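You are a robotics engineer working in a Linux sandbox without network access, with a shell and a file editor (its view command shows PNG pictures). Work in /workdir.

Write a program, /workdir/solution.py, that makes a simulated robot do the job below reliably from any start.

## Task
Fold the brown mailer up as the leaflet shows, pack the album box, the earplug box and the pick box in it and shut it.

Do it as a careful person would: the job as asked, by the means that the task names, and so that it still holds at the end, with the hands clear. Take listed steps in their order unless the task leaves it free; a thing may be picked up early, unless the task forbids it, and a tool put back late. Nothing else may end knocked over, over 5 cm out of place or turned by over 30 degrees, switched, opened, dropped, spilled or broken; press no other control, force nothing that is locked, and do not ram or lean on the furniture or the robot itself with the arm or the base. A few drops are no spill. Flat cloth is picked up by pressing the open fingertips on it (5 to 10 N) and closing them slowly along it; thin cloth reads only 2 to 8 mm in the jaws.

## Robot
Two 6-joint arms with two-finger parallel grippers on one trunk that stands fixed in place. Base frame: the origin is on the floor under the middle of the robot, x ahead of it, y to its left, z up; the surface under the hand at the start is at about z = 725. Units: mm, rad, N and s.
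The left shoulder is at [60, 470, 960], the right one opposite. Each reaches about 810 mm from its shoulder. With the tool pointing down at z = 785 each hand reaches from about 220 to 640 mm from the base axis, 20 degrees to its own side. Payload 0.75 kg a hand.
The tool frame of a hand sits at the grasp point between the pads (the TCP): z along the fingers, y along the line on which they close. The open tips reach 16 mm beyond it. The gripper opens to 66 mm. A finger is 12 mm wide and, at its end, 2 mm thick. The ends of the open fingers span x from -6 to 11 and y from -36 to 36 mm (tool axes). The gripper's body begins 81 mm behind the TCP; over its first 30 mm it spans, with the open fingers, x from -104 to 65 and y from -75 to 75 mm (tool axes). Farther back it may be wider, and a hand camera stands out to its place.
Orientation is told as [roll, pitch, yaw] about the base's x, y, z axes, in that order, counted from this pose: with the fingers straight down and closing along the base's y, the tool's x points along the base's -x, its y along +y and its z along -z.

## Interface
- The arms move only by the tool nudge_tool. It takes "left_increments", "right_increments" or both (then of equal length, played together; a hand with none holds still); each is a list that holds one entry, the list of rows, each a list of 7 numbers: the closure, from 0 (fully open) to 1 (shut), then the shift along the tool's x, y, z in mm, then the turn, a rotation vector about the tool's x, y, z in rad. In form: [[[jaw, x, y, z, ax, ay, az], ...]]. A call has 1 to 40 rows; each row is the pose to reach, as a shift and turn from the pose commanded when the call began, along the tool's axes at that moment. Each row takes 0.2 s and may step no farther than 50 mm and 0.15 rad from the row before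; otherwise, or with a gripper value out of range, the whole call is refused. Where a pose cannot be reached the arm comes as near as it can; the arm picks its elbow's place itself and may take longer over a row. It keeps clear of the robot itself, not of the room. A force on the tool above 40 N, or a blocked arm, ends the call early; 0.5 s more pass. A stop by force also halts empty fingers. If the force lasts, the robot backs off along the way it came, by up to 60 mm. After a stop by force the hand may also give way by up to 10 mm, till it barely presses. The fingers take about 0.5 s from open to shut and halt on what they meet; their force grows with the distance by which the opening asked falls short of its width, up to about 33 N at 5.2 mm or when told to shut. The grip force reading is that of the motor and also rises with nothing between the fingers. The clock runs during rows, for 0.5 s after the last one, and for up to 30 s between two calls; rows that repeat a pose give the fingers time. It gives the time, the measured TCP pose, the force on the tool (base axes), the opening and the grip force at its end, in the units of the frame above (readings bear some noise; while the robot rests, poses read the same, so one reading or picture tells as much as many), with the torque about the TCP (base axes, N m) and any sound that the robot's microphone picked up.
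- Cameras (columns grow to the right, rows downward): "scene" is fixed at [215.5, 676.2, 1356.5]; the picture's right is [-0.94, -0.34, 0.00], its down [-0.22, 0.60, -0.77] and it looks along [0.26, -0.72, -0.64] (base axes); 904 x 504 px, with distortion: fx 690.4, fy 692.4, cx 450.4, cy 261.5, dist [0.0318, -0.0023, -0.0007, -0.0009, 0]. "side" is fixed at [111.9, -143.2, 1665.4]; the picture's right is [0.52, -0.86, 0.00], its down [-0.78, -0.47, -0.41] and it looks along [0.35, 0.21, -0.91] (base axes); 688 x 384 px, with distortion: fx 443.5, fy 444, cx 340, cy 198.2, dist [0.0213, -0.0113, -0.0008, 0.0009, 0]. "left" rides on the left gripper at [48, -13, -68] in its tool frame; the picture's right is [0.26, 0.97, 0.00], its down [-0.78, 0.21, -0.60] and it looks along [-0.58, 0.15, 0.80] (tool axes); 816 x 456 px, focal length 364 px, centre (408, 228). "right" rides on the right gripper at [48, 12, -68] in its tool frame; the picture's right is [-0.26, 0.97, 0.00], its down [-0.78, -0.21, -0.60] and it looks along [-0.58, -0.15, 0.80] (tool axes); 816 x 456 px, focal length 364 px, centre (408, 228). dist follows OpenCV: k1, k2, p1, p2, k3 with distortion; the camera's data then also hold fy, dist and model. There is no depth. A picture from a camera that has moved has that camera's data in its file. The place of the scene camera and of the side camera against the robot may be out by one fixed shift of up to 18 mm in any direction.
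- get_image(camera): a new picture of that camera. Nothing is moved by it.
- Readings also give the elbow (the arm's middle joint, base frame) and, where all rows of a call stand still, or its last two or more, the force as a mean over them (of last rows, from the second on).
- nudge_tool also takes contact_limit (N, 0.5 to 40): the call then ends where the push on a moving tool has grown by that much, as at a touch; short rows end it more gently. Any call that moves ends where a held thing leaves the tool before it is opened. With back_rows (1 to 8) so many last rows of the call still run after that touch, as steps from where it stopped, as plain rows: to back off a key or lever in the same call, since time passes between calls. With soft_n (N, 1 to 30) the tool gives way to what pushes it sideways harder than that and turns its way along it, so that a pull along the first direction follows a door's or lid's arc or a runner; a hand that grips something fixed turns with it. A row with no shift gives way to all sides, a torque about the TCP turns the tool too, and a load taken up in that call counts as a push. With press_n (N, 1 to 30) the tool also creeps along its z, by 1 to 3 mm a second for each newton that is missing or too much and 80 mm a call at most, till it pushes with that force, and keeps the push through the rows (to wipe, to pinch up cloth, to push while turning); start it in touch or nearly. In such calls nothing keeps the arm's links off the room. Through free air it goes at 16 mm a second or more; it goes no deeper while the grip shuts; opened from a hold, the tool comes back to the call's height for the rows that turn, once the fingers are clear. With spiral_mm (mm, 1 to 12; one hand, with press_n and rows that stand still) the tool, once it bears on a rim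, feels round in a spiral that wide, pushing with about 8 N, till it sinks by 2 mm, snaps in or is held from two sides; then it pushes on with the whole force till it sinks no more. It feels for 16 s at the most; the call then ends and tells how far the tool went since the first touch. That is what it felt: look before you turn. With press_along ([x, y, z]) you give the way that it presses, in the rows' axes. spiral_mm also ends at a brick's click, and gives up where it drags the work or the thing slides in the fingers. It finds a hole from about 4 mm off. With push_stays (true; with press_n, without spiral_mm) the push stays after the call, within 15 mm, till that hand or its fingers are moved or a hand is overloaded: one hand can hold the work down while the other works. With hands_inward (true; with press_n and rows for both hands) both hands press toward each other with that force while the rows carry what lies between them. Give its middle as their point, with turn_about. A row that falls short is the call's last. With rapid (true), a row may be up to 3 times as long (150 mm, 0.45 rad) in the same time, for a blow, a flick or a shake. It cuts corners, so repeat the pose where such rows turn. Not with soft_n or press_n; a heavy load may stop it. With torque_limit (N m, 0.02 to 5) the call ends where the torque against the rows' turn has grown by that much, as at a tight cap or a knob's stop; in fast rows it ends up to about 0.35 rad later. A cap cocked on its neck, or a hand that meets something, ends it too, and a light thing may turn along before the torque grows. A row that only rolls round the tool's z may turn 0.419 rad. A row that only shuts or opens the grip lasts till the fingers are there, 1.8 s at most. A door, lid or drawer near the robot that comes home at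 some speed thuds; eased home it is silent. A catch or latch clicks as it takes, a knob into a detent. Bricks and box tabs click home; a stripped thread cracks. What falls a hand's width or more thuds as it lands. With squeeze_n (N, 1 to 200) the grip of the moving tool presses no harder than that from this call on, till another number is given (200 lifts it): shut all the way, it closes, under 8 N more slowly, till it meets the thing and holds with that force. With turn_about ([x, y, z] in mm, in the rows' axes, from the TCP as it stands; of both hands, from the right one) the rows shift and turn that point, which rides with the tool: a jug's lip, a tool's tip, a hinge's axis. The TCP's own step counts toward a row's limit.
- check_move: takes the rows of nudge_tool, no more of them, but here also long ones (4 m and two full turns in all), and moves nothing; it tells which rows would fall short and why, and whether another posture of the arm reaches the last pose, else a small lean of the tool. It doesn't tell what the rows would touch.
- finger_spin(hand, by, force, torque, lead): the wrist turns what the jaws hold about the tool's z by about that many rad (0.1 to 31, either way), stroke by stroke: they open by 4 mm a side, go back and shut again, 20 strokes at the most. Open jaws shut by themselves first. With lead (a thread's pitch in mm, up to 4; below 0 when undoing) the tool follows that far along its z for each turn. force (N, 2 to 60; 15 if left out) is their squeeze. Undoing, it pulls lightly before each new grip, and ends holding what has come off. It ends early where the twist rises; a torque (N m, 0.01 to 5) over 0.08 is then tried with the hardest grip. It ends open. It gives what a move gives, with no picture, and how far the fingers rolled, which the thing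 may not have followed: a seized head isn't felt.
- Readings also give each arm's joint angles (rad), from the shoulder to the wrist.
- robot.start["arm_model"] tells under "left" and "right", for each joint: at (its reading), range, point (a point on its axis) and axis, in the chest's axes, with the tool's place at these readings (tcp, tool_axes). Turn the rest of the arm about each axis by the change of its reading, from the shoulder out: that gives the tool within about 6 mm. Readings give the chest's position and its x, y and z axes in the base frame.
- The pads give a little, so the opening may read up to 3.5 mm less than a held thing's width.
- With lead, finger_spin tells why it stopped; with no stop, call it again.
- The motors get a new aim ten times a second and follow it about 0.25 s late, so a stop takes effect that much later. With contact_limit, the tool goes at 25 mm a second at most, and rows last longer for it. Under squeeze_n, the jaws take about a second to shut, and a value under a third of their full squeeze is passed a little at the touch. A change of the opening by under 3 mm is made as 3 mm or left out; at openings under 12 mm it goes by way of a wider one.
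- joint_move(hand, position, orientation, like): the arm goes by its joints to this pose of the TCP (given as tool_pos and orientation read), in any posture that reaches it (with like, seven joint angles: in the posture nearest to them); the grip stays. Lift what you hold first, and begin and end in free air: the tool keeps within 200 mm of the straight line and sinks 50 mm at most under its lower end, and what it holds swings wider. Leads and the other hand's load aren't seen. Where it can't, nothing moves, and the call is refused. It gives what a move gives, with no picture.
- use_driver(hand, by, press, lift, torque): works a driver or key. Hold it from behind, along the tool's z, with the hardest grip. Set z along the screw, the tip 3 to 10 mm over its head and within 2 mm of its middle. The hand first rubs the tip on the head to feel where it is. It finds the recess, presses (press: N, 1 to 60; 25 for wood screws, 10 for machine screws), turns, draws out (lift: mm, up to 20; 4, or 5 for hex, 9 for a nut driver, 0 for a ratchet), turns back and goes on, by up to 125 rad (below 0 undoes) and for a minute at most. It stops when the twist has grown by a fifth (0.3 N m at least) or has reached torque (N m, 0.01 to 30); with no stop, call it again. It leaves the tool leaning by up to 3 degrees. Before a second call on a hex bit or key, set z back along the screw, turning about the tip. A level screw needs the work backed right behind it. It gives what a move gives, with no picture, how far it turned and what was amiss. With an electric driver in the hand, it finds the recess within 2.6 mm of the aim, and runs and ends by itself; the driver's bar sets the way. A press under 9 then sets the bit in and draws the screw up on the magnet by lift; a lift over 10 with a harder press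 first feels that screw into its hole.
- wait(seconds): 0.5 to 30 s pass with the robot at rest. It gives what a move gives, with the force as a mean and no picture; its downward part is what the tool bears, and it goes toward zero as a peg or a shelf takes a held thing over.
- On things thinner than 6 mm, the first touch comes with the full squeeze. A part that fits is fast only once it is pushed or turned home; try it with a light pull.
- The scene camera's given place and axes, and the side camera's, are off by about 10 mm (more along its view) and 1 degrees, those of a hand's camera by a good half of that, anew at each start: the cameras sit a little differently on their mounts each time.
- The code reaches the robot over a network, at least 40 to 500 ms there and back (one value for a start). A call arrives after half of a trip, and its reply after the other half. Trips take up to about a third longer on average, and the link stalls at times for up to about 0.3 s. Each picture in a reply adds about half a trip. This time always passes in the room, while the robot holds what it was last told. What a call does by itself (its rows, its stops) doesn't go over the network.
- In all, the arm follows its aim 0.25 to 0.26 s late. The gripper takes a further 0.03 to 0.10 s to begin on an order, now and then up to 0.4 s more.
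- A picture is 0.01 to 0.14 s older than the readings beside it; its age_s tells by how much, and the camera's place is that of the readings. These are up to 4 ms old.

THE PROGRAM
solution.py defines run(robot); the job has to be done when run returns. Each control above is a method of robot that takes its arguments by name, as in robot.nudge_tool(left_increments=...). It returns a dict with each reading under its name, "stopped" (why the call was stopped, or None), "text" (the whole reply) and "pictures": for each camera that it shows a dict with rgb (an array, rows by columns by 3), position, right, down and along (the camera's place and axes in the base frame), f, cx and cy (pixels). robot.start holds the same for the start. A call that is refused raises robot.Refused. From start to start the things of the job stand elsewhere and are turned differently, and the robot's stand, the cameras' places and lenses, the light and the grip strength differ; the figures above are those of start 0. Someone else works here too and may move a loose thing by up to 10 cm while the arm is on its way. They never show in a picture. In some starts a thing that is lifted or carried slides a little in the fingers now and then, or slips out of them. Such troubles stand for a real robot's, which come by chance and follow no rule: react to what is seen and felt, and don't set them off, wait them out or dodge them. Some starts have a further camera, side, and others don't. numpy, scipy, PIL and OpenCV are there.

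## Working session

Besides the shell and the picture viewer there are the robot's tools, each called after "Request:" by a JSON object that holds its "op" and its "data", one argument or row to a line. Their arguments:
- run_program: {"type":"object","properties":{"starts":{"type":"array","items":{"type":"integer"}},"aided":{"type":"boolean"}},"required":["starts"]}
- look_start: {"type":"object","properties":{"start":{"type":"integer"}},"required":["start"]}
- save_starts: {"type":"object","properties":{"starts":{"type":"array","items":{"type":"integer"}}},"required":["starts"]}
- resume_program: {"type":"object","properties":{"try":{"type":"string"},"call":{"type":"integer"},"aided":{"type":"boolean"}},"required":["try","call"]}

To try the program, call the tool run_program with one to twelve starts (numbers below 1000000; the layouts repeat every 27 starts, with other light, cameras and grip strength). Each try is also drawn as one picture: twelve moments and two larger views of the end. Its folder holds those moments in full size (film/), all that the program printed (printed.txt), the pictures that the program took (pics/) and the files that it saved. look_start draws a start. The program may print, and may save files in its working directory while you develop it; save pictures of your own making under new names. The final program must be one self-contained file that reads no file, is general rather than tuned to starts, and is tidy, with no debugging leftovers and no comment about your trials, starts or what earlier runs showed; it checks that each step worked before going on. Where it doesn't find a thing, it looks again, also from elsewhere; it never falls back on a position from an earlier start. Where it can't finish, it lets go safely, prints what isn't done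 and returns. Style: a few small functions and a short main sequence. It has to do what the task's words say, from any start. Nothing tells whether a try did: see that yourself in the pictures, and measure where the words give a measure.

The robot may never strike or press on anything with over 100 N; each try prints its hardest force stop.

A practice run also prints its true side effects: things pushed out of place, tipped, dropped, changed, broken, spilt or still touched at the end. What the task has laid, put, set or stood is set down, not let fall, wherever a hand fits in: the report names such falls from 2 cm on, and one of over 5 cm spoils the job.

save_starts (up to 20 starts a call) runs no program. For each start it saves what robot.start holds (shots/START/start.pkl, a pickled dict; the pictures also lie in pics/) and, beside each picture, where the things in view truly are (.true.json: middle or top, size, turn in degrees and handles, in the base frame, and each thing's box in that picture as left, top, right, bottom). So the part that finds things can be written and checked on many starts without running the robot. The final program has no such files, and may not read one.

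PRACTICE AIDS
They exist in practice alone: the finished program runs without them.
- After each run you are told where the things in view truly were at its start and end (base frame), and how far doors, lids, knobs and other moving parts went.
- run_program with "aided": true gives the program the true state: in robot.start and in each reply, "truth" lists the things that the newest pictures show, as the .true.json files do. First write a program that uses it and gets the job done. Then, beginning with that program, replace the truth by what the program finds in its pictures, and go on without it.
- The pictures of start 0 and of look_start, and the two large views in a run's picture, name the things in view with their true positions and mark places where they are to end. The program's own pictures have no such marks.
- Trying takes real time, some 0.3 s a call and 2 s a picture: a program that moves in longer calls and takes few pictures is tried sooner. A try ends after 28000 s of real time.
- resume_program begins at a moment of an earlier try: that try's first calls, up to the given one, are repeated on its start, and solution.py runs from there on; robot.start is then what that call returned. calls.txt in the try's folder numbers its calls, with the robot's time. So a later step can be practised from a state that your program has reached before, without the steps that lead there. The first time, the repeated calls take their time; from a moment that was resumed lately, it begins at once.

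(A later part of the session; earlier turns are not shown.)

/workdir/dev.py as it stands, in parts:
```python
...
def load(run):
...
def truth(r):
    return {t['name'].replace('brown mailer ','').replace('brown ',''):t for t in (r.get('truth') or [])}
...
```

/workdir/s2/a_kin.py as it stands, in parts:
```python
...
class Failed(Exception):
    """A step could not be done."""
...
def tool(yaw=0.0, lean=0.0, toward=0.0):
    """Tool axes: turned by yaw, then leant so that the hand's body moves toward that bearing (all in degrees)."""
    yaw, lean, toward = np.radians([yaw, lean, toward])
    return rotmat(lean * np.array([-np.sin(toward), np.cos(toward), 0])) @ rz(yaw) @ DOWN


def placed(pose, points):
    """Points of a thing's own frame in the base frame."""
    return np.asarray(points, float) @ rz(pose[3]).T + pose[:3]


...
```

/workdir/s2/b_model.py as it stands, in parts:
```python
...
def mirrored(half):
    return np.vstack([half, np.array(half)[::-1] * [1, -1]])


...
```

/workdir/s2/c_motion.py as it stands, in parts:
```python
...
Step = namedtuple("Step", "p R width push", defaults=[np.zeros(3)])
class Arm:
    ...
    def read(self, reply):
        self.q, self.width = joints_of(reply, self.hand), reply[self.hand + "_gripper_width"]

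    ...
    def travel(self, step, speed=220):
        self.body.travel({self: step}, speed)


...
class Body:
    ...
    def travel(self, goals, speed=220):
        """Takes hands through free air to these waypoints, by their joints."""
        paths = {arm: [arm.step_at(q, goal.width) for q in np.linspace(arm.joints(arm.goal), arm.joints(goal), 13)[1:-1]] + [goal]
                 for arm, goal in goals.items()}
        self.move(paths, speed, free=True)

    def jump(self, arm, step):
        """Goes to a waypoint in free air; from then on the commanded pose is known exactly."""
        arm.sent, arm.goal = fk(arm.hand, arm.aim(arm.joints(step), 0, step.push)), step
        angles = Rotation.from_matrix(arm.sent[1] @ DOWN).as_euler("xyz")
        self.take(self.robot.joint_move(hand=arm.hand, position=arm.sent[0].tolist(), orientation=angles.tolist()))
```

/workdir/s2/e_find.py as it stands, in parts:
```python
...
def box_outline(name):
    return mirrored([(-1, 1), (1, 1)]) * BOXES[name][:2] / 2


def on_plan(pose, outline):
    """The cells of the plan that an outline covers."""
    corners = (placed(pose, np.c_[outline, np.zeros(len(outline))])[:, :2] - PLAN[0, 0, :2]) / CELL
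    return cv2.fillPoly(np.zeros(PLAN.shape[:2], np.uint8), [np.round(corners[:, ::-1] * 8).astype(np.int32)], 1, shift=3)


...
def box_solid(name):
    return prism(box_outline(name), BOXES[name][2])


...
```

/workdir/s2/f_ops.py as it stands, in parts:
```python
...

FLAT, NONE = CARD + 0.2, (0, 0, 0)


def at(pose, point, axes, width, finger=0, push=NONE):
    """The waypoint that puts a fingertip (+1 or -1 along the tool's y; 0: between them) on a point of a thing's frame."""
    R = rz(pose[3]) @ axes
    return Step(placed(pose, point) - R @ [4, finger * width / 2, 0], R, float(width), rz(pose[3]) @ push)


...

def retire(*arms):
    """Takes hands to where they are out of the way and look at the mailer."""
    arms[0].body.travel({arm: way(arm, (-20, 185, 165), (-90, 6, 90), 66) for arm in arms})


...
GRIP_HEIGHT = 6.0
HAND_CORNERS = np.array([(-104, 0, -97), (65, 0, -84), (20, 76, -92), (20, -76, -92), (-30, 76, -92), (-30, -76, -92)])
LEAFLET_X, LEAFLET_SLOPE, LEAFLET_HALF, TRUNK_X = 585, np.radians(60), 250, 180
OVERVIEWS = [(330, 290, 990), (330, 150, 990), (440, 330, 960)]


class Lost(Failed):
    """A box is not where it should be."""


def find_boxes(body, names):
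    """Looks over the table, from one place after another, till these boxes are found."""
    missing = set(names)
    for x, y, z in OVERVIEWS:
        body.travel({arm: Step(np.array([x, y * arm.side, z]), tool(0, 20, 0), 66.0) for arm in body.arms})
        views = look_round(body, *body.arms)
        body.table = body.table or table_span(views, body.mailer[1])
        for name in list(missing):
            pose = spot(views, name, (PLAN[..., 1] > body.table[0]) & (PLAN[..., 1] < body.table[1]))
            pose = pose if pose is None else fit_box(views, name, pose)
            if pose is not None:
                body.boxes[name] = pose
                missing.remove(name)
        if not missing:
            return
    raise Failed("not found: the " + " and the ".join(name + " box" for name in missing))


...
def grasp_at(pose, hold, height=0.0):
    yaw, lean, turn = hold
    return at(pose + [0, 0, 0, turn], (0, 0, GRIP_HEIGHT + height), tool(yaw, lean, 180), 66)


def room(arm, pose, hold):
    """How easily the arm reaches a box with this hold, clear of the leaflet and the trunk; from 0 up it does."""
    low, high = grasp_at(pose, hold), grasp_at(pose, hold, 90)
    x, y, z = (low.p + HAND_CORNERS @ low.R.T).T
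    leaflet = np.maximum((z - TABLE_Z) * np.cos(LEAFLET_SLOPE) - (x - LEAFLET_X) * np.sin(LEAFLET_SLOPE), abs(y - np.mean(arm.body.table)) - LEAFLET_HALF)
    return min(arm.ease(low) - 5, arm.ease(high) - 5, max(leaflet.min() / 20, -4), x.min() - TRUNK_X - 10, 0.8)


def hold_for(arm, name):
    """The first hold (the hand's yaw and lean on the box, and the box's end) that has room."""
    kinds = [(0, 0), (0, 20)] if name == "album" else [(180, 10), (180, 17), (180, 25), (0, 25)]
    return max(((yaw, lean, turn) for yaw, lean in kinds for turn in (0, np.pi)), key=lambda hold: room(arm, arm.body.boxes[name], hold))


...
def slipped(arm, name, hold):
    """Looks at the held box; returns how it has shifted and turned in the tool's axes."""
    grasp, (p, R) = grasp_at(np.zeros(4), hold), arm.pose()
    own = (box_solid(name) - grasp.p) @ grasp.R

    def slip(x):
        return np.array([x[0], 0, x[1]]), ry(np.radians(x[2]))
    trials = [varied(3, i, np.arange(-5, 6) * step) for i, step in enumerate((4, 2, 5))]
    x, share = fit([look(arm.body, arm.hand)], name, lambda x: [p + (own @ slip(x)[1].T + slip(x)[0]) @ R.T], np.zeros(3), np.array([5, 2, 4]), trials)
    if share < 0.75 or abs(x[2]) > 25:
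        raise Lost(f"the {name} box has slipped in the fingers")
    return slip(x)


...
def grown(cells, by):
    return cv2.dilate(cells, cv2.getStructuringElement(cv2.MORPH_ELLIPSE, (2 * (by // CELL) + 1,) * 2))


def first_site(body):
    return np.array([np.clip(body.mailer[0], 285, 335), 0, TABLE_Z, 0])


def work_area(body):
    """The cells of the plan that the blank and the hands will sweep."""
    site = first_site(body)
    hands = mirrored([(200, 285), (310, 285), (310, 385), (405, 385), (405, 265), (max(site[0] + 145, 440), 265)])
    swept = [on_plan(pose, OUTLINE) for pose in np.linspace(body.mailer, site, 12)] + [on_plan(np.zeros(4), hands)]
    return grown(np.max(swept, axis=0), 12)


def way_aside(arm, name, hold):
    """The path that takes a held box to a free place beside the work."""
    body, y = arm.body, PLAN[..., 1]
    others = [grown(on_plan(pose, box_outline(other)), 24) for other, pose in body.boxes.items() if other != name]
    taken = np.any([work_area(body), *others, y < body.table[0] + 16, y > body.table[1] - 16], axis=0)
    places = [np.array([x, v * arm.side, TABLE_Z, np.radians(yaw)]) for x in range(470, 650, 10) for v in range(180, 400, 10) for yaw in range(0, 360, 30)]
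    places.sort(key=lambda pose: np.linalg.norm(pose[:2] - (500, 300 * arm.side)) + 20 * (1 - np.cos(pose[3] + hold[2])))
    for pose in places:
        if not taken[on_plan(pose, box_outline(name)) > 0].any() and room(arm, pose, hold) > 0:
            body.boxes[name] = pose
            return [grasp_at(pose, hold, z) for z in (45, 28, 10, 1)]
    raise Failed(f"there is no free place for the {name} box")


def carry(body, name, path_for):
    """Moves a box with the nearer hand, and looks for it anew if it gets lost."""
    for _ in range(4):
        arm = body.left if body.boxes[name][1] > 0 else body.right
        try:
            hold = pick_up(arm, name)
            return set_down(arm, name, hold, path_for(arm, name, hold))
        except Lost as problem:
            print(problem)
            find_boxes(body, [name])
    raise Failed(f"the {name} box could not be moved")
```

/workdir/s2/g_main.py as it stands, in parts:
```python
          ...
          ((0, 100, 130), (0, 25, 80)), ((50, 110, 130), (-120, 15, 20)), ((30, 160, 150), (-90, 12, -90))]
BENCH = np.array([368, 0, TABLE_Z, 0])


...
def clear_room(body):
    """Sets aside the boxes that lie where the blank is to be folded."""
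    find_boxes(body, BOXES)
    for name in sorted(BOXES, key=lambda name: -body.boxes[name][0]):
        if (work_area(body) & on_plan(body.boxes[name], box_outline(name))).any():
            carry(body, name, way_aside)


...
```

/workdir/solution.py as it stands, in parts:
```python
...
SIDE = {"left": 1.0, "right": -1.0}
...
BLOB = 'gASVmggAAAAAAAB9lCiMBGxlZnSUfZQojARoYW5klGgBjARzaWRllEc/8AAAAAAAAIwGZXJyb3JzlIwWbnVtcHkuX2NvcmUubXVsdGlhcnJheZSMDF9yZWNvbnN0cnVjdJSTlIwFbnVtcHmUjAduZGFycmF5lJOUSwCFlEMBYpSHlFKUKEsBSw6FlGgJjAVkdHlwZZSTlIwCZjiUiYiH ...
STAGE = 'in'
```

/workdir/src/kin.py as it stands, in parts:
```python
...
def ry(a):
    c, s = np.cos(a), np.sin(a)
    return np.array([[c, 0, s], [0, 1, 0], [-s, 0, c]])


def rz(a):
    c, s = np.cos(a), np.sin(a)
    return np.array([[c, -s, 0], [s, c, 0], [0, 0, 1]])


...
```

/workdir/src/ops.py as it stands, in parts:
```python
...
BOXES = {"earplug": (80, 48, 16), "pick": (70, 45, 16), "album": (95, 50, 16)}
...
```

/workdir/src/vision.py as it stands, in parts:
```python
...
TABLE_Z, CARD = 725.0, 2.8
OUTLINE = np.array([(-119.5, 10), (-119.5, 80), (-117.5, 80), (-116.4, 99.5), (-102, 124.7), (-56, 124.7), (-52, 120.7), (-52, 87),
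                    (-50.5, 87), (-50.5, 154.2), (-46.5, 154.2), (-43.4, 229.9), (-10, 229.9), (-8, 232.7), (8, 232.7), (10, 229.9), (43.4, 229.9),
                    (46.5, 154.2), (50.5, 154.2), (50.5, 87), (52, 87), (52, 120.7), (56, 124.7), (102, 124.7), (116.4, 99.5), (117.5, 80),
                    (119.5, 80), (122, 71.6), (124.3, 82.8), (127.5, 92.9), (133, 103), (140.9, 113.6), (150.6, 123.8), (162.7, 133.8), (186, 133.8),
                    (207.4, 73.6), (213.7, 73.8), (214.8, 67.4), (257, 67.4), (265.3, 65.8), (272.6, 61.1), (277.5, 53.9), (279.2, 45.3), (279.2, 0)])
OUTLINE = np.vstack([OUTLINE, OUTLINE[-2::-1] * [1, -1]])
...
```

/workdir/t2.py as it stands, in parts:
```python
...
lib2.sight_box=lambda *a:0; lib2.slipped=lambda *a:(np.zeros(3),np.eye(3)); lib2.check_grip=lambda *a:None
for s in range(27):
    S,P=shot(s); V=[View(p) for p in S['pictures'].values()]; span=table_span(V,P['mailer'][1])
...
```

View /workdir/pics/keep.png

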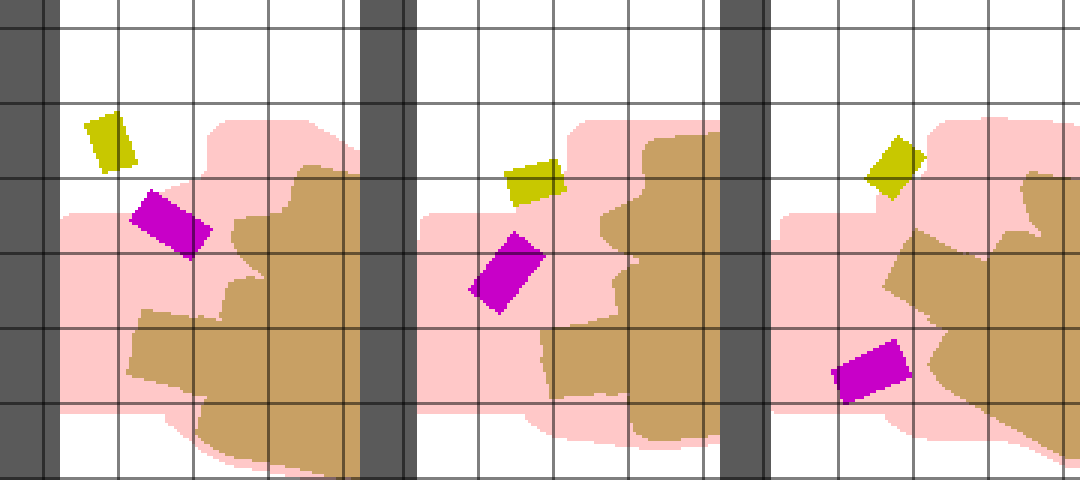

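View /workdir/pics/m.png

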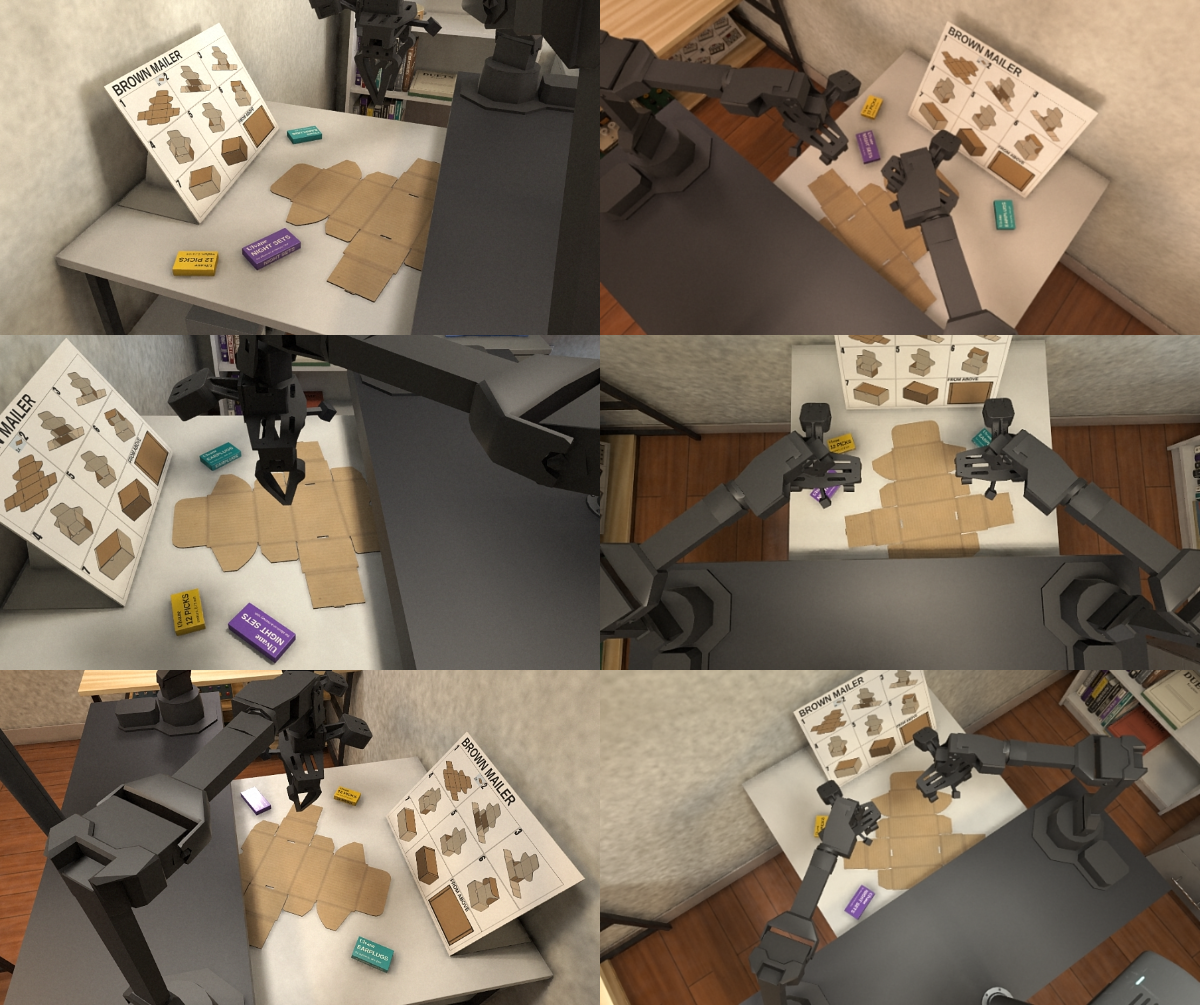

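```bash
cd /workdir; python3 - <<'EOF'
p='/workdir/s2/f_ops.py'; s=open(p).read()
s=s.replace('''HAND_CORNERS = np.array([(-104, 0, -97), (65, 0, -84), (20, 76, -92), (20, -76, -92), (-30, 76, -92), (-30, -76, -92)])
LEAFLET_X, LEAFLET_SLOPE, LEAFLET_HALF, TRUNK_X = 585, np.radians(60), 250, 180
OVERVIEWS = [(330, 290, 990), (330, 150, 990), (440, 330, 960)]
''','''HAND_CORNERS = np.array([(-104, 0, -97), (65, 0, -84), (20, 76, -95), (20, -76, -95), (-30, 76, -95), (-30, -76, -95)])
LEAFLET_X, LEAFLET_SLOPE, LEAFLET_HALF, TRUNK_X, TRUNK_Z = 585, np.radians(60), 250, 180, 833
PARKING_X = {"earplug": 510, "pick": 590, "album": 500}
''')
s=s.replace('''def retire(*arms):''','''OVERVIEWS = [(330, 290, 990), (330, 150, 990), (440, 330, 960)]


def overview(arm, place=OVERVIEWS[0]):
    """A waypoint high over the arm's own side of the table."""
    return Step(np.multiply(place, [1.0, arm.side, 1.0]), tool(0, 20, 0), 66.0)


def retire(*arms):''')
s=s.replace('''    for x, y, z in OVERVIEWS:
        body.travel({arm: Step(np.array([x, y * arm.side, z]), tool(0, 20, 0), 66.0) for arm in body.arms})
''','''    for place in OVERVIEWS:
        body.travel({arm: overview(arm, place) for arm in body.arms})
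''')
s=s.replace('''    yaw, lean, turn = hold
    return at(pose + [0, 0, 0, turn], (0, 0, GRIP_HEIGHT + height), tool(yaw, lean, 180), 66)
''','''    """The hand over a box; near the trunk it leans away a little."""
    yaw, lean, turn = hold
    away = rz(-pose[3] - turn) @ ry(np.interp(pose[0], (250, 300), (0.14, 0))) @ rz(pose[3] + turn)
    return at(pose + [0, 0, 0, turn], (0, 0, GRIP_HEIGHT + height), away @ tool(yaw, lean, 180), 66)
''')
s=s.replace("max(leaflet.min() / 20, -4), x.min() - TRUNK_X - 10, 0.8)","max(leaflet.min() / 20, -4), np.maximum(x - TRUNK_X, z - TRUNK_Z).min(), 0.8)")
s=s.replace('''    grasp, (p, R) = grasp_at(np.zeros(4), hold), arm.pose()
    own = (box_solid(name) - grasp.p) @ grasp.R
''','''    grasp, (p, R) = grasp_at(BENCH, hold), arm.pose()
    own = (placed(BENCH, box_solid(name)) - grasp.p) @ grasp.R
''')
s=s.replace('''FLAT, NONE = CARD + 0.2, (0, 0, 0)
''','''FLAT, NONE = CARD + 0.2, (0, 0, 0)
BENCH = np.array([368.0, 0, TABLE_Z, 0])
''')
i=s.index("def work_area("); j=s.index("def carry(")
s=s[:i]+'''def work_area(body):
    """The cells of the plan that the blank and the hands will sweep."""
    site = first_site(body)
    far = max(site[0] + 145, 435)
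    hands = mirrored([(200, 285), (310, 285), (310, 385), (405, 385), (405, 265), (far, 265), (far, 190), (560, 190), (640, 150)])
    swept = [on_plan(pose, OUTLINE) for pose in np.linspace(body.mailer, site, 12)] + [on_plan(np.zeros(4), hands)]
    return grown(np.max(swept, axis=0), 12)


def footprint(name, pose):
    """The cells that a box covers, and those that the fingers need beside it."""
    return on_plan(pose, box_outline(name)), on_plan(pose, mirrored([(-14, 42), (14, 42)]))


def free_place(arm, name, hold):
    """A pose beside the work where a box can be set down with this hold, or None."""
    body, y = arm.body, PLAN[..., 1]
    others, fingers = np.max([footprint(other, pose) for other, pose in body.boxes.items() if other != name], axis=0)
    taken = np.any([work_area(body), grown(others, 8), fingers, y < body.table[0] + 8, y > body.table[1] - 8], axis=0)
    places = [np.array([x, v * arm.side, TABLE_Z, np.radians(yaw)]) for x in range(470, 650, 10) for v in range(230, 400, 10) for yaw in range(0, 360, 30)]
    places.sort(key=lambda pose: np.linalg.norm(pose[:2] - (PARKING_X[name], 300 * arm.side)) + 20 * (1 - np.cos(pose[3] + hold[2])))
    for pose in places:
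        box, beside = footprint(name, pose)
        if not (taken & box | others & beside).any() and room(arm, pose, hold) > 0:
            return pose


def way_aside(arm, name, hold):
    pose = free_place(arm, name, hold)
    if pose is None:
        raise Failed(f"there is no free place for the {name} box")
    arm.body.boxes[name] = pose
    return [grasp_at(pose, hold, z) for z in (45, 28, 10, 1)]


def arm_for(body, name):
    return body.left if body.boxes[name][1] > 0 else body.right


'''+s[j:]
s=s.replace('''        arm = body.left if body.boxes[name][1] > 0 else body.right
        try:
''','''        arm = arm_for(body, name)
        body.travel({idle: overview(idle) for idle in body.arms if idle is not arm})
        try:
''')
open(p,'w').write(s)
p='/workdir/s2/g_main.py'; s=open(p).read()
s=s.replace("BENCH = np.array([368, 0, TABLE_Z, 0])\n","")
s=s.replace('''    for x, y, z in OVERVIEWS:
        for arm in body.arms:
            body.jump(arm, Step(np.array([x, y * arm.side, z]), tool(0, 20, 0), 66.0))''','''    for place in OVERVIEWS:
        for arm in body.arms:
            body.jump(arm, overview(arm, place))''')
s=s.replace('''    for name in sorted(BOXES, key=lambda name: -body.boxes[name][0]):
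        if (work_area(body) & on_plan(body.boxes[name], box_outline(name))).any():
            carry(body, name, way_aside)
''','''    names = [name for name in BOXES if (work_area(body) & footprint(name, body.boxes[name])[0]).any()]
    cramped = {arm_for(body, name) for name in names if free_place(arm_for(body, name), name, hold_for(arm_for(body, name), name)) is None}
    for name in BOXES:
        if name in names or arm_for(body, name) in cramped:
            carry(body, name, way_aside)
''')
open(p,'w').write(s)
EOF
time python3 t2.py | cut -c1-170
```

```text
0 -416,404 | e(467,-282) 180,10 r0.8 ->(510,-300,0) | p(587,217) 180,17 r0.8 ->(590,300,0) | a(481,295) 0,0 r0.8 ->(500,300,300)
1 -452,316 | e(521,-287) 180,10 r0.8 | p(403,146) 180,10 r0.8 ->(590,280,0) | a(514,132) 0,0 r0.8 ->(500,260,90)
2 -354,396 | e(442,-245) 180,10 r0.8 ->(510,-300,0) | p(465,276) 180,10 r0.8 ->(590,300,0) | a(250,302) 0,0 r0.8 ->(500,300,60)
     !! left platform pick_up#30:6 pick_up#31:6
3 -452,328 | e(404,-344) 180,10 r0.8 ->(510,-300,30) | p(592,175) 180,17 r0.8 ->(570,290,0) | a(671,254) 0,20 r-0.0
4 -368,412 | e(451,-234) 180,10 r0.8 ->(510,-300,0) | p(528,191) 180,10 r0.8 ->(590,300,0) | a(482,296) 0,0 r0.8 ->(500,300,300)
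5 (np.float64(-520.0), np.float64(276.0)) there is no free place for the album box
6 -372,380 | e(367,-262) 180,10 r0.8 ->(510,-300,0) | p(529,148) 180,10 r0.8 ->(590,300,0) | a(429,307) 0,0 r0.8 ->(500,300,60)
7 -328,484 | e(361,-208) 180,10 r0.8 ->(510,-290,0) | p(536,358) 180,10 r0.8 | a(383,299) 0,0 r0.8 ->(500,280,330)
8 -376,384 | e(506,-230) 180,10 r0.8 ->(510,-300,0) | p(622,274) 180,25 r0.8 | a(432,266) 0,0 r0.8 ->(500,300,330)
9 (np.float64(-520.0), np.float64(288.0)) there is no free place for the album box
10 -368,392 | e(408,-244) 180,10 r0.8 ->(510,-300,0) | p(388,264) 180,10 r0.8 ->(590,300,0) | a(497,229) 0,0 r0.8 ->(500,300,60)
11 -368,376 | e(597,-161) 180,25 r0.8 ->(510,-300,30) | p(663,268) 180,25 r-0.1 | a(466,290) 0,0 r0.8 ->(500,300,330)
12 (np.float64(-468.0), np.float64(280.0)) there is no free place for the album box
13 -344,420 | e(464,-128) 180,10 r0.8 ->(510,-310,0) | p(613,303) 180,17 r0.8 | a(508,368) 0,0 r0.8
     !! right travel-mailer pick_up#17:4
14 -412,404 | e(417,-294) 180,10 r0.8 ->(510,-300,30) | p(431,268) 180,10 r0.8 ->(590,300,0) | a(294,266) 0,0 r0.8 ->(500,300,300)
15 -318,432 | e(555,-245) 180,10 r0.8 ->(540,-280,0) | p(558,311) 180,17 r0.8 | a(385,282) 0,0 r0.8 ->(480,340,60)
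16 -332,436 | e(473,-208) 180,10 r0.8 ->(530,-300,0) | p(498,308) 180,10 r0.8 ->(590,300,0) | a(327,356) 0,0 r0.8 ->(500,310,300)
     !! right travel-mailer pick_up#41:13
17 -424,396 | e(322,-308) 180,10 r0.8 ->(510,-300,30) | p(516,249) 180,10 r0.8 ->(590,300,0) | a(549,107) 0,20 r0.8 ->(490,310,0)
18 -292,496 | e(456,-138) 180,10 r0.8 ->(510,-260,0) | p(451,414) 180,10 r0.8 | a(513,287) 0,0 r0.8
     !! right travel-mailer pick_up#17:1
19 -348,432 | e(577,-120) 180,17 r0.8 ->(510,-300,0) | p(515,278) 180,10 r0.8 | a(266,335) 0,0 r0.8 ->(470,340,60)
     !! left platform pick_up#18:12 pick_up#19:12
20 -412,388 | e(388,-256) 180,10 r0.8 ->(510,-300,30) | p(617,286) 180,17 r0.8 | a(485,286) 0,0 r0.8 ->(500,300,330)
21 -392,376 | e(574,-264) 180,10 r0.8 | p(545,206) 180,10 r0.8 ->(590,300,0) | a(275,307) 0,0 r0.8 ->(490,310,0)
22 -366,384 | e(512,-115) 0,25 r0.8 ->(510,-300,0) | p(581,259) 180,17 r0.8 | a(347,314) 0,0 r0.8 ->(500,300,30)
23 -432,376 | e(660,-288) 0,25 r-0.0 | p(475,279) 180,10 r0.8 ->(590,300,0) | a(365,315) 0,0 r0.8 ->(500,300,300)
24 -288,472 | e(398,-88) 180,10 r0.8 ->(510,-250,0) | p(457,394) 180,10 r0.8 | a(344,426) 0,0 r0.8 ->(520,310,0)
     !! right travel-mailer pick_up#29:1
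25 -376,376 | e(543,-232) 180,10 r0.8 ->(510,-300,0) | p(567,231) 180,10 r0.8 ->(590,300,0) | a(410,265) 0,0 r0.8 ->(500,300,300)
26 -376,396 | e(519,-240) 180,10 r0.8 ->(510,-300,0) | p(536,250) 180,10 r0.8 | a(429,226) 0,0 r0.8 ->(500,330,0)
real	2m15.488s
user	2m15.117s
sys	0m0.320s
```

```bash
cd /workdir; python3 - <<'EOF'
p='/workdir/s2/f_ops.py'; s=open(p).read()
s=s.replace('"pick": 590','"pick": 610').replace("body.travel({idle: overview(idle) for idle in body.arms if idle is not arm})","body.travel({arm: overview(arm) for arm in body.arms})")
open(p,'w').write(s)
EOF
sed -i 's/for s in range(27):/for s in map(int,sys.argv[1:]):/' t2.py; (python3 t2.py 1 3 5 9 12 0 | cut -c1-170 > /tmp/a &  python3 t2.py 13 16 18 24 7 21| cut -c1-170 > /tmp/b; wait; cat /tmp/a /tmp/b)
```

```text
1 -452,316 | e(521,-287) 180,10 r0.8 | p(403,146) 180,10 r0.8 ->(610,280,0) | a(514,132) 0,0 r0.8 ->(500,280,0)
3 -452,328 | e(404,-344) 180,10 r0.8 ->(510,-300,30) | p(592,175) 180,17 r0.8 ->(570,290,0) | a(671,254) 0,20 r-0.0
5 -520,276 | e(520,-291) 180,10 r0.8 | p(547,210) 180,10 r0.8 ->(610,240,0) | a(438,131) 0,0 r0.8 ->(500,240,0)
9 -520,288 | e(436,-361) 180,10 r0.8 ->(510,-300,30) | p(514,124) 0,25 r0.8 ->(610,250,0) | a(241,156) 0,0 r0.8 ->(500,250,0)
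     !! left platform pick_up#30:2 pick_up#31:0 pick_up#32:0 pick_up#33:14
12 -468,280 | e(487,-287) 180,10 r0.8 | p(494,123) 180,10 r0.8 ->(610,250,0) | a(374,161) 0,0 r0.8 ->(500,240,0)
0 -416,404 | e(467,-282) 180,10 r0.8 ->(510,-300,0) | p(587,217) 180,17 r0.8 ->(610,300,0) | a(481,295) 0,0 r0.8 ->(500,300,330)
13 -344,420 | e(464,-128) 180,10 r0.8 ->(510,-310,0) | p(613,303) 180,17 r0.8 | a(508,368) 0,0 r0.8
16 -332,436 | e(473,-208) 180,10 r0.8 ->(530,-300,0) | p(498,308) 180,10 r0.8 ->(610,300,300) | a(327,356) 0,0 r0.8 ->(510,300,330)
18 -292,496 | e(456,-138) 180,10 r0.8 ->(510,-260,0) | p(451,414) 180,10 r0.8 | a(513,287) 0,0 r0.8
24 -288,472 | e(398,-88) 180,10 r0.8 ->(510,-250,0) | p(457,394) 180,10 r0.8 | a(344,426) 0,0 r0.8 ->(520,310,0)
7 -328,484 | e(361,-208) 180,10 r0.8 ->(510,-290,0) | p(536,358) 180,10 r0.8 | a(383,299) 0,0 r0.8 ->(500,280,330)
21 -392,376 | e(574,-264) 180,10 r0.8 | p(545,206) 180,10 r0.8 ->(610,300,0) | a(275,307) 0,0 r0.8 ->(500,300,330)
```

```bash
cd /workdir; cat > s2/z_dev.py <<'EOF'


# ================================================================ development only
import pickle, base64, sys, time


class Logged:
    def __init__(self, robot):
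        self.r = robot; self.start = dict(robot.start); self.Refused = robot.Refused
        self.start.setdefault("pictures", {})
        self.log = [("start", {}, self.slim(robot.start))]
        self.truth = {}
        self.see(robot.start)
    def see(self, r):
        for t in r.get("truth") or []:
            self.truth[key_of(t["name"])] = dict(t, call=len(self.log) - 1)
    def slim(self, r):
        o = {k: v for k, v in r.items() if k != "pictures"}
        o["pictures"] = {c: {a: b for a, b in p.items() if a != "rgb"} for c, p in (r.get("pictures") or {}).items()}
        return o
    def __getattr__(self, name):
        def call(**k):
            names, f = [], sys._getframe(1)
            while f and len(names) < 14: names.append(f.f_code.co_name); f = f.f_back
            where = "/".join(n for n in names[:names.index("run") if "run" in names else None][::-1] if n[0] != "<" and n not in ("send", "move", "until", "dev_stage"))
            try:
                r = getattr(self.r, name)(**k)
            except Exception as e:
                self.log.append((name, k, {"refused": str(e), "where": where})); raise
            self.log.append((name, k, dict(self.slim(r), where=where))); self.see(r)
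            if r.get("stopped"): print(len(self.log) - 1, where, "STOP", r["stopped"][:70])
            return r
        return call
    def note(self, tag, **k):
        self.log[-1][2].setdefault("notes", []).append((tag, pickle.loads(pickle.dumps(k))))


def key_of(name):
    n = name.replace("brown mailer ", "").replace("brown ", "").replace(" box", "").replace("wall top", "top").replace(" wall", "").replace(" flap", "").replace("lid wing", "wing")
    for hand, s in SIDE.items():
        if n.startswith(hand + " "): return n[len(hand) + 1:], s
    return n


def short(k):
    return k if isinstance(k, str) else "LR"[k[1] < 0] + k[0].replace("front ear", "fe").replace("back ear", "be")


def state_of(body):
    return dict({k: v for k, v in vars(body).items() if k not in ("robot", "arms", "left", "right")},
                arms={a.hand: {k: tuple(v) if k == "goal" else v for k, v in vars(a).items() if k != "body"} for a in body.arms})


def restore(body, state):
    vars(body).update({k: v for k, v in state.items() if k != "arms"})
    for a in body.arms:
        vars(a).update(state["arms"][a.hand]); a.goal = Step(*a.goal)


def true_mailer(robot):
    m = robot.truth["mailer"]
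    return np.array([m["centre"][0], m["centre"][1], TABLE_Z, np.radians((m["yaw"] + 270) % 360 - 180)])


def noted(function, tag):
    def wrapped(first, *a, **k):
        body = getattr(first, "body", first); before, call = pickle.loads(pickle.dumps(state_of(body))), len(body.robot.log)
        args = [[x.hand for x in v] if isinstance(v, (list, tuple)) and v and isinstance(v[0], Arm) else v for v in a]
        result = "raised"
        try:
            result = function(first, *a, **k)
            return result
        finally:
            body.robot.note(tag, before=before, after=state_of(body), hand=getattr(first, "hand", None), args=args, first=call, result=result, truth=body.robot.truth)
    return wrapped


def guided(function):
    def wrapped(body, lookers, creases=()):
        robot, first, prior = body.robot, len(body.robot.log), dict(body.angles)
        try:
            function(body, lookers, creases)
        except Failed as e:
            if not AIDED: raise
            print(first, e)
        if AIDED and "mailer" in robot.truth:
            body.mailer = true_mailer(robot) + body.offset
            body.angles = {**prior, **{k: t["now"] for k, t in robot.truth.items() if "now" in t and t["call"] >= first and (k in prior or k in creases or abs(t["now"]) > 3)}}
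            missing = [k for k in creases if robot.truth.get(k, {}).get("call", -1) < first]
            if missing: print(first, "no truth for", missing)
    return wrapped


inspect = guided(noted(inspect, "inspect"))
sight_box, slipped, find_boxes = noted(sight_box, "sight"), noted(slipped, "slipped"), noted(find_boxes, "find")
real_run = run


def dev_stage(stage):
    def wrapped(body):
        body.robot.note("checkpoint", name=stage.__name__, state=state_of(body))
        if stage.__name__ == UNTIL: raise KeyboardInterrupt
        stage(body)
        if stage.__name__ == "survey" and "mailer" in body.robot.truth:
            body.offset = (body.mailer - true_mailer(body.robot)) * [1, 1, 0, 1]
    wrapped.__name__, wrapped.__doc__ = stage.__name__, stage.__doc__
    return wrapped


def run(robot):
    global STAGES, Body
    robot, Plain = Logged(robot), Body
    np.set_printoptions(precision=1, suppress=True, linewidth=200)
    def Body(robot):
        body = Plain(robot)
        if BLOB: restore(body, pickle.loads(base64.b64decode(BLOB)))
        return body
    names = [s.__name__ for s in STAGES]
    STAGES = [dev_stage(s) for s in STAGES[names.index(STAGE) if BLOB else 0:]]
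    try:
        real_run(robot)
    except KeyboardInterrupt:
        pass
    except Failed as e:
        print("FAILED", len(robot.log) - 1, robot.log[-1][2].get("where"), e)
    except Exception:
        import traceback; print(traceback.format_exc().replace('^', '').replace('~', '')[-600:])
    finally:
        print("cpu", round(time.process_time()))
        pickle.dump(robot.log, open("log.pkl", "wb"))
EOF
cat > build2.py <<'EOF'
# build2.py [final] [aided] [until=stage] [from=run:stage]
import sys,pickle,glob,base64
A=dict((a.split('=')+[1])[:2] for a in sys.argv[1:])
src=''.join(open(f).read() for f in sorted(glob.glob('/workdir/s2/[a-y]_*.py')))
if 'final' not in A:
    blob=stage=None
    if 'from' in A:
        run,stage=A['from'].split(':'); d=glob.glob(f'/workdir/runs/{run}*')[0]; L=pickle.load(open(d+'/log.pkl','rb'))
        for i,(n,k,r) in enumerate(L):
            for tag,c in r.get('notes',[]):
                if tag=='checkpoint' and c['name']==stage and blob is None: blob=base64.b64encode(pickle.dumps(c['state'])).decode(); at=i
        last=int(open(d+'/calls.txt').read().split('\n')[-2].split()[0]); print('try',d.split('/')[-1],'call',last-(len(L)-1-at))
    src+=open('/workdir/s2/z_dev.py').read()+f'\n\nAIDED = {"aided" in A}\nUNTIL = {A.get("until")!r}\nBLOB = {blob!r}\nSTAGE = {stage!r}\n'
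open('/workdir/solution.py','w').write(src); compile(src,'solution.py','exec')
EOF
python3 build2.py aided until=lift_back
```

```text
(no output)
```

Request:
{"op": "run_program", "data": {
  "starts": [2,9,14],
  "aided": true
}}

```text
start 2: the program ran to its end; ended at 158 s after 78 calls; force stops 0; side effects: none; picture: runs/044_start2/film.png
truly, at the start (base frame, mm): brown mailer middle [293.0, 12.0, 726.0], turned -74.0 degrees; album box middle [250.0, 302.0, 733.0], turned 164.0 degrees; brown mailer inside top [297.0, 13.0, 728.0], turned -74.0 degrees; earplug box middle [442.0, -245.0, 733.0], turned 31.0 degrees; pick box middle [465.0, 276.0, 733.0], turned -103.0 degrees; brown mailer right outer wall middle [327.0, -102.0, 726.0], turned to -0.0 degrees (shut 90.0, open 0.0); brown mailer right back ear middle [401.0, -62.0, 726.0], turned to 0.0 degrees (shut 90.0, open 0.0); brown mailer right wall top middle [338.0, -140.0, 726.0], turned to -0.0 degrees (shut 90.0, open 0.0); brown mailer right inner wall middle [348.0, -176.0, 726.0], turned to -0.0 degrees (shut 90.0, open 0.0); brown mailer right front ear middle [242.0, -109.0, 726.0], turned to -0.0 degrees (shut 90.0, open 0.0); brown mailer back wall middle [374.0, 36.0, 726.0], turned to -0.0 degrees (shut 90.0, open 0.0); brown mailer right lid wing middle [480.0, -35.0, 726.0], turned to 0.0 degrees (shut 90.0, open 0.0); brown mailer front wall middle [212.0, -12.0, 726.0], turned to 0.0 degrees (shut 90.0, open 0.0); brown mailer lid middle [453.0, 59.0, 726.0], turned to -0.0 degrees (shut 90.0, open 0.0); brown mailer left back ear middle [344.0, 133.0, 726.0], turned to 0.0 degrees (shut 90.0, open 0.0); brown mailer left outer wall middle [259.0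, 126.0, 726.0], turned to -0.0 degrees (shut 90.0, open 0.0)
truly, at the end (base frame, mm): brown mailer middle [293.0, 12.0, 726.0], turned -74.0 degrees; album box middle [467.0, 286.0, 733.0], turned 177.0 degrees; brown mailer inside top [297.0, 13.0, 728.0], turned -74.0 degrees; earplug box middle [505.0, -308.0, 733.0], turned 180.0 degrees; pick box middle [613.0, 294.0, 733.0], turned 180.0 degrees; brown mailer left lid wing middle [425.0, 153.0, 726.0], turned to 0.0 degrees (shut 90.0, open 0.0); brown mailer tuck flap middle [529.0, 82.0, 726.0], turned to -0.0 degrees (shut 90.0, open 0.0); brown mailer left back ear middle [344.0, 133.0, 726.0], turned to 0.0 degrees (shut 90.0, open 0.0); brown mailer lid middle [453.0, 59.0, 726.0], turned to -0.0 degrees (shut 90.0, open 0.0); brown mailer left inner wall middle [237.0, 199.0, 726.0], turned to -0.0 degrees (shut 90.0, open 0.0); brown mailer left wall top middle [248.0, 163.0, 726.0], turned to -0.0 degrees (shut 90.0, open 0.0); brown mailer back wall middle [374.0, 36.0, 726.0], turned to -0.0 degrees (shut 90.0, open 0.0); brown mailer right inner wall middle [348.0, -176.0, 726.0], turned to -0.0 degrees (shut 90.0, open 0.0); brown mailer left outer wall middle [259.0, 126.0, 726.0], turned to -0.0 degrees (shut 90.0, open 0.0); brown mailer right wall top middle [338.0, -140.0, 726.0], turned to -0.0 degrees (shut 90.0, open 0.0); brown mailer right lid wing middle [480.0, -35.0, 726.0], turned to 0.0 degrees (shut 90.0, open 0.0)
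truly, parts that move: brown mailer right outer wall turns from 90 (shut) to 0 (open) degrees: -0 at the start, -0 to -0 on the way, -0 at the end; brown mailer right back ear turns from 90 (shut) to 0 (open) degrees: 0 at the start, 0 to 0 on the way, 0 at the end; brown mailer right wall top turns from 90 (shut) to 0 (open) degrees: -0 at the start, -0 to -0 on the way, -0 at the end; brown mailer right inner wall turns from 90 (shut) to 0 (open) degrees: -0 at the start, -0 to -0 on the way, -0 at the end; brown mailer right front ear turns from 90 (shut) to 0 (open) degrees: -0 at the start, -0 to -0 on the way, -0 at the end; brown mailer back wall turns from 90 (shut) to 0 (open) degrees: -0 at the start, -0 to -0 on the way, -0 at the end; brown mailer right lid wing turns from 90 (shut) to 0 (open) degrees: 0 at the start, 0 to 0 on the way, 0 at the end; brown mailer front wall turns from 90 (shut) to 0 (open) degrees: 0 at the start, 0 to 0 on the way, 0 at the end
misfit 0.6487423597950785 [228, 235, 172, 187, 150, 193, 216, 187, 163, 187, 163, 179]
scene 282
side 314
78 wrapped/clear_room/carry/set_down/travel/travel STOP stopped in row 8 (left hand): the held thing left the tool; the comman
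FAILED 78 wrapped/clear_room/carry/set_down/travel/travel stopped in row 8 (left hand): the held thing left the tool; the commanded pose is now the measured one
cpu 13

start 9: the program ran to its end; ended at 80 s after 49 calls; force stops 0; side effects: none; picture: runs/044_start9/film.png
truly, at the start (base frame, mm): brown mailer middle [279.0, -80.0, 726.0], turned -120.0 degrees; album box middle [241.0, 156.0, 733.0], turned 113.0 degrees; brown mailer inside top [283.0, -82.0, 728.0], turned -120.0 degrees; earplug box middle [436.0, -361.0, 733.0], turned -36.0 degrees; pick box middle [514.0, 124.0, 733.0], turned -37.0 degrees; brown mailer left wall top middle [359.0, 56.0, 726.0], turned to -0.0 degrees (shut 90.0, open 0.0); brown mailer left inner wall middle [378.0, 89.0, 726.0], turned to -0.0 degrees (shut 90.0, open 0.0); brown mailer left outer wall middle [339.0, 22.0, 726.0], turned to -0.0 degrees (shut 90.0, open 0.0); brown mailer left front ear middle [259.0, 49.0, 726.0], turned to -0.0 degrees (shut 90.0, open 0.0); brown mailer left back ear middle [402.0, -35.0, 726.0], turned to 0.0 degrees (shut 90.0, open 0.0); brown mailer front wall middle [206.0, -38.0, 726.0], turned to 0.0 degrees (shut 90.0, open 0.0); brown mailer right back ear middle [299.0, -210.0, 726.0], turned to 0.0 degrees (shut 90.0, open 0.0); brown mailer back wall middle [352.0, -123.0, 726.0], turned to -0.0 degrees (shut 90.0, open 0.0); brown mailer right outer wall middle [219.0, -183.0, 726.0], turned to -0.0 degrees (shut 90.0, open 0.0); brown mailer left lid wing middle [472.0, -80.0, 726.0], turned to 0.0 degrees (shut 90.0, open 0.0); brown mailer right lid wing middle [373.0, -249.0, 726.0], turned to 0.0 degrees (shut 90.0, open 0.0)
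truly, at the end (base frame, mm): brown mailer middle [279.0, -80.0, 726.0], turned -120.0 degrees; album box middle [241.0, 156.0, 733.0], turned 113.0 degrees; brown mailer inside top [283.0, -82.0, 728.0], turned -120.0 degrees; earplug box middle [436.0, -361.0, 733.0], turned -36.0 degrees; pick box middle [514.0, 124.0, 733.0], turned -37.0 degrees; brown mailer right lid wing middle [373.0, -249.0, 726.0], turned to 0.0 degrees (shut 90.0, open 0.0); brown mailer tuck flap middle [492.0, -205.0, 726.0], turned to -0.0 degrees (shut 90.0, open 0.0); brown mailer lid middle [424.0, -165.0, 726.0], turned to -0.0 degrees (shut 90.0, open 0.0); brown mailer right back ear middle [299.0, -210.0, 726.0], turned to 0.0 degrees (shut 90.0, open 0.0); mailer leaflet middle [696.0, -185.0, 858.0], turned -90.0 degrees; brown mailer back wall middle [352.0, -123.0, 726.0], turned to -0.0 degrees (shut 90.0, open 0.0); brown mailer left inner wall middle [378.0, 89.0, 726.0], turned to -0.0 degrees (shut 90.0, open 0.0); brown mailer left lid wing middle [472.0, -80.0, 726.0], turned to 0.0 degrees (shut 90.0, open 0.0); brown mailer right outer wall middle [219.0, -183.0, 726.0], turned to -0.0 degrees (shut 90.0, open 0.0); brown mailer right wall top middle [199.0, -216.0, 726.0], turned to -0.0 degrees (shut 90.0, open 0.0); brown mailer right inner wall middle [180.0, -249.0, 726.0], turned to -0.0 degrees (shut 90.0, open 0.0)
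truly, parts that move: brown mailer left wall top turns from 90 (shut) to 0 (open) degrees: -0 at the start, -0 to -0 on the way, -0 at the end; brown mailer left inner wall turns from 90 (shut) to 0 (open) degrees: -0 at the start, -0 to -0 on the way, -0 at the end; brown mailer left outer wall turns from 90 (shut) to 0 (open) degrees: -0 at the start, -0 to -0 on the way, -0 at the end; brown mailer left front ear turns from 90 (shut) to 0 (open) degrees: -0 at the start, -0 to -0 on the way, -0 at the end; brown mailer left back ear turns from 90 (shut) to 0 (open) degrees: 0 at the start, 0 to 0 on the way, 0 at the end; brown mailer front wall turns from 90 (shut) to 0 (open) degrees: 0 at the start, 0 to 0 on the way, 0 at the end; brown mailer right back ear turns from 90 (shut) to 0 (open) degrees: 0 at the start, 0 to 0 on the way, 0 at the end; brown mailer back wall turns from 90 (shut) to 0 (open) degrees: -0 at the start, -0 to -0 on the way, -0 at the end
misfit 0.5753427981787392 [187, 175, 142, 171, 162, 191, 203, 206, 142, 168, 136, 189]
scene 152
side 266
FAILED 49 wrapped/clear_room/wrapped/find_boxes/look_round/look not found: the album box and the pick box
cpu 12

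start 14: the program ran to its end; ended at 176 s after 84 calls; force stops 0; side effects: none; picture: runs/044_start14/film.png
truly, at the start (base frame, mm): brown mailer middle [326.0, -16.0, 726.0], turned -91.0 degrees; album box middle [294.0, 266.0, 733.0], turned 0.0 degrees; brown mailer inside top [330.0, -16.0, 728.0], turned -91.0 degrees; earplug box middle [417.0, -294.0, 733.0], turned 87.0 degrees; pick box middle [431.0, 268.0, 733.0], turned -171.0 degrees; brown mailer left inner wall middle [330.0, 180.0, 726.0], turned to -0.0 degrees (shut 90.0, open 0.0); brown mailer right outer wall middle [323.0, -135.0, 726.0], turned to -0.0 degrees (shut 90.0, open 0.0); brown mailer right wall top middle [322.0, -174.0, 726.0], turned to -0.0 degrees (shut 90.0, open 0.0); brown mailer left wall top middle [329.0, 142.0, 726.0], turned to -0.0 degrees (shut 90.0, open 0.0); brown mailer right inner wall middle [321.0, -212.0, 726.0], turned to -0.0 degrees (shut 90.0, open 0.0); brown mailer right front ear middle [240.0, -115.0, 726.0], turned to -0.0 degrees (shut 90.0, open 0.0); brown mailer right back ear middle [406.0, -119.0, 726.0], turned to 0.0 degrees (shut 90.0, open 0.0); brown mailer left outer wall middle [329.0, 103.0, 726.0], turned to -0.0 degrees (shut 90.0, open 0.0); brown mailer left back ear middle [411.0, 84.0, 726.0], turned to 0.0 degrees (shut 90.0, open 0.0); brown mailer front wall middle [242.0, -14.0, 726.0], turned to 0.0 degrees (shut 90.0, open 0.0); brown mailer back wall middle [410.0, -18.0, 726.0], turned to -0.0 degrees (shut 90.0, open 0.0)
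truly, at the end (base frame, mm): brown mailer middle [326.0, -16.0, 726.0], turned -91.0 degrees; album box middle [500.0, 300.0, 733.0], turned -30.0 degrees; brown mailer inside top [330.0, -16.0, 728.0], turned -91.0 degrees; earplug box middle [507.0, -300.0, 733.0], turned -150.0 degrees; pick box middle [609.0, 299.0, 733.0], turned 180.0 degrees; brown mailer left inner wall middle [330.0, 180.0, 726.0], turned to -0.0 degrees (shut 90.0, open 0.0); brown mailer left lid wing middle [494.0, 78.0, 726.0], turned to 0.0 degrees (shut 90.0, open 0.0); brown mailer left wall top middle [329.0, 142.0, 726.0], turned to -0.0 degrees (shut 90.0, open 0.0); brown mailer left back ear middle [411.0, 84.0, 726.0], turned to 0.0 degrees (shut 90.0, open 0.0); brown mailer left outer wall middle [329.0, 103.0, 726.0], turned to -0.0 degrees (shut 90.0, open 0.0); brown mailer right inner wall middle [321.0, -212.0, 726.0], turned to -0.0 degrees (shut 90.0, open 0.0); brown mailer right wall top middle [322.0, -174.0, 726.0], turned to -0.0 degrees (shut 90.0, open 0.0); brown mailer right outer wall middle [323.0, -135.0, 726.0], turned to -0.0 degrees (shut 90.0, open 0.0); brown mailer lid middle [493.0, -20.0, 726.0], turned to -0.0 degrees (shut 90.0, open 0.0); brown mailer tuck flap middle [572.0, -22.0, 726.0], turned to -0.0 degrees (shut 90.0, open 0.0); brown mailer right back ear middle [406.0, -119.0, 726.0], turned to 0.0 degrees (shut 90.0, open 0.0)
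truly, parts that move: brown mailer left inner wall turns from 90 (shut) to 0 (open) degrees: -0 at the start, -0 to -0 on the way, -0 at the end; brown mailer right outer wall turns from 90 (shut) to 0 (open) degrees: -0 at the start, -0 to -0 on the way, -0 at the end; brown mailer right wall top turns from 90 (shut) to 0 (open) degrees: -0 at the start, -0 to -0 on the way, -0 at the end; brown mailer left wall top turns from 90 (shut) to 0 (open) degrees: -0 at the start, -0 to -0 on the way, -0 at the end; brown mailer right inner wall turns from 90 (shut) to 0 (open) degrees: -0 at the start, -0 to -0 on the way, -0 at the end; brown mailer right front ear turns from 90 (shut) to 0 (open) degrees: -0 at the start, -0 to -0 on the way, -0 at the end; brown mailer right back ear turns from 90 (shut) to 0 (open) degrees: 0 at the start, 0 to 0 on the way, 0 at the end; brown mailer left outer wall turns from 90 (shut) to 0 (open) degrees: -0 at the start, -0 to -0 on the way, -0 at the end
misfit 0.47139316078519394 [216, 191, 158, 164, 152, 198, 231, 224, 158, 188, 196, 183]
scene 308
side 355
cpu 15
```

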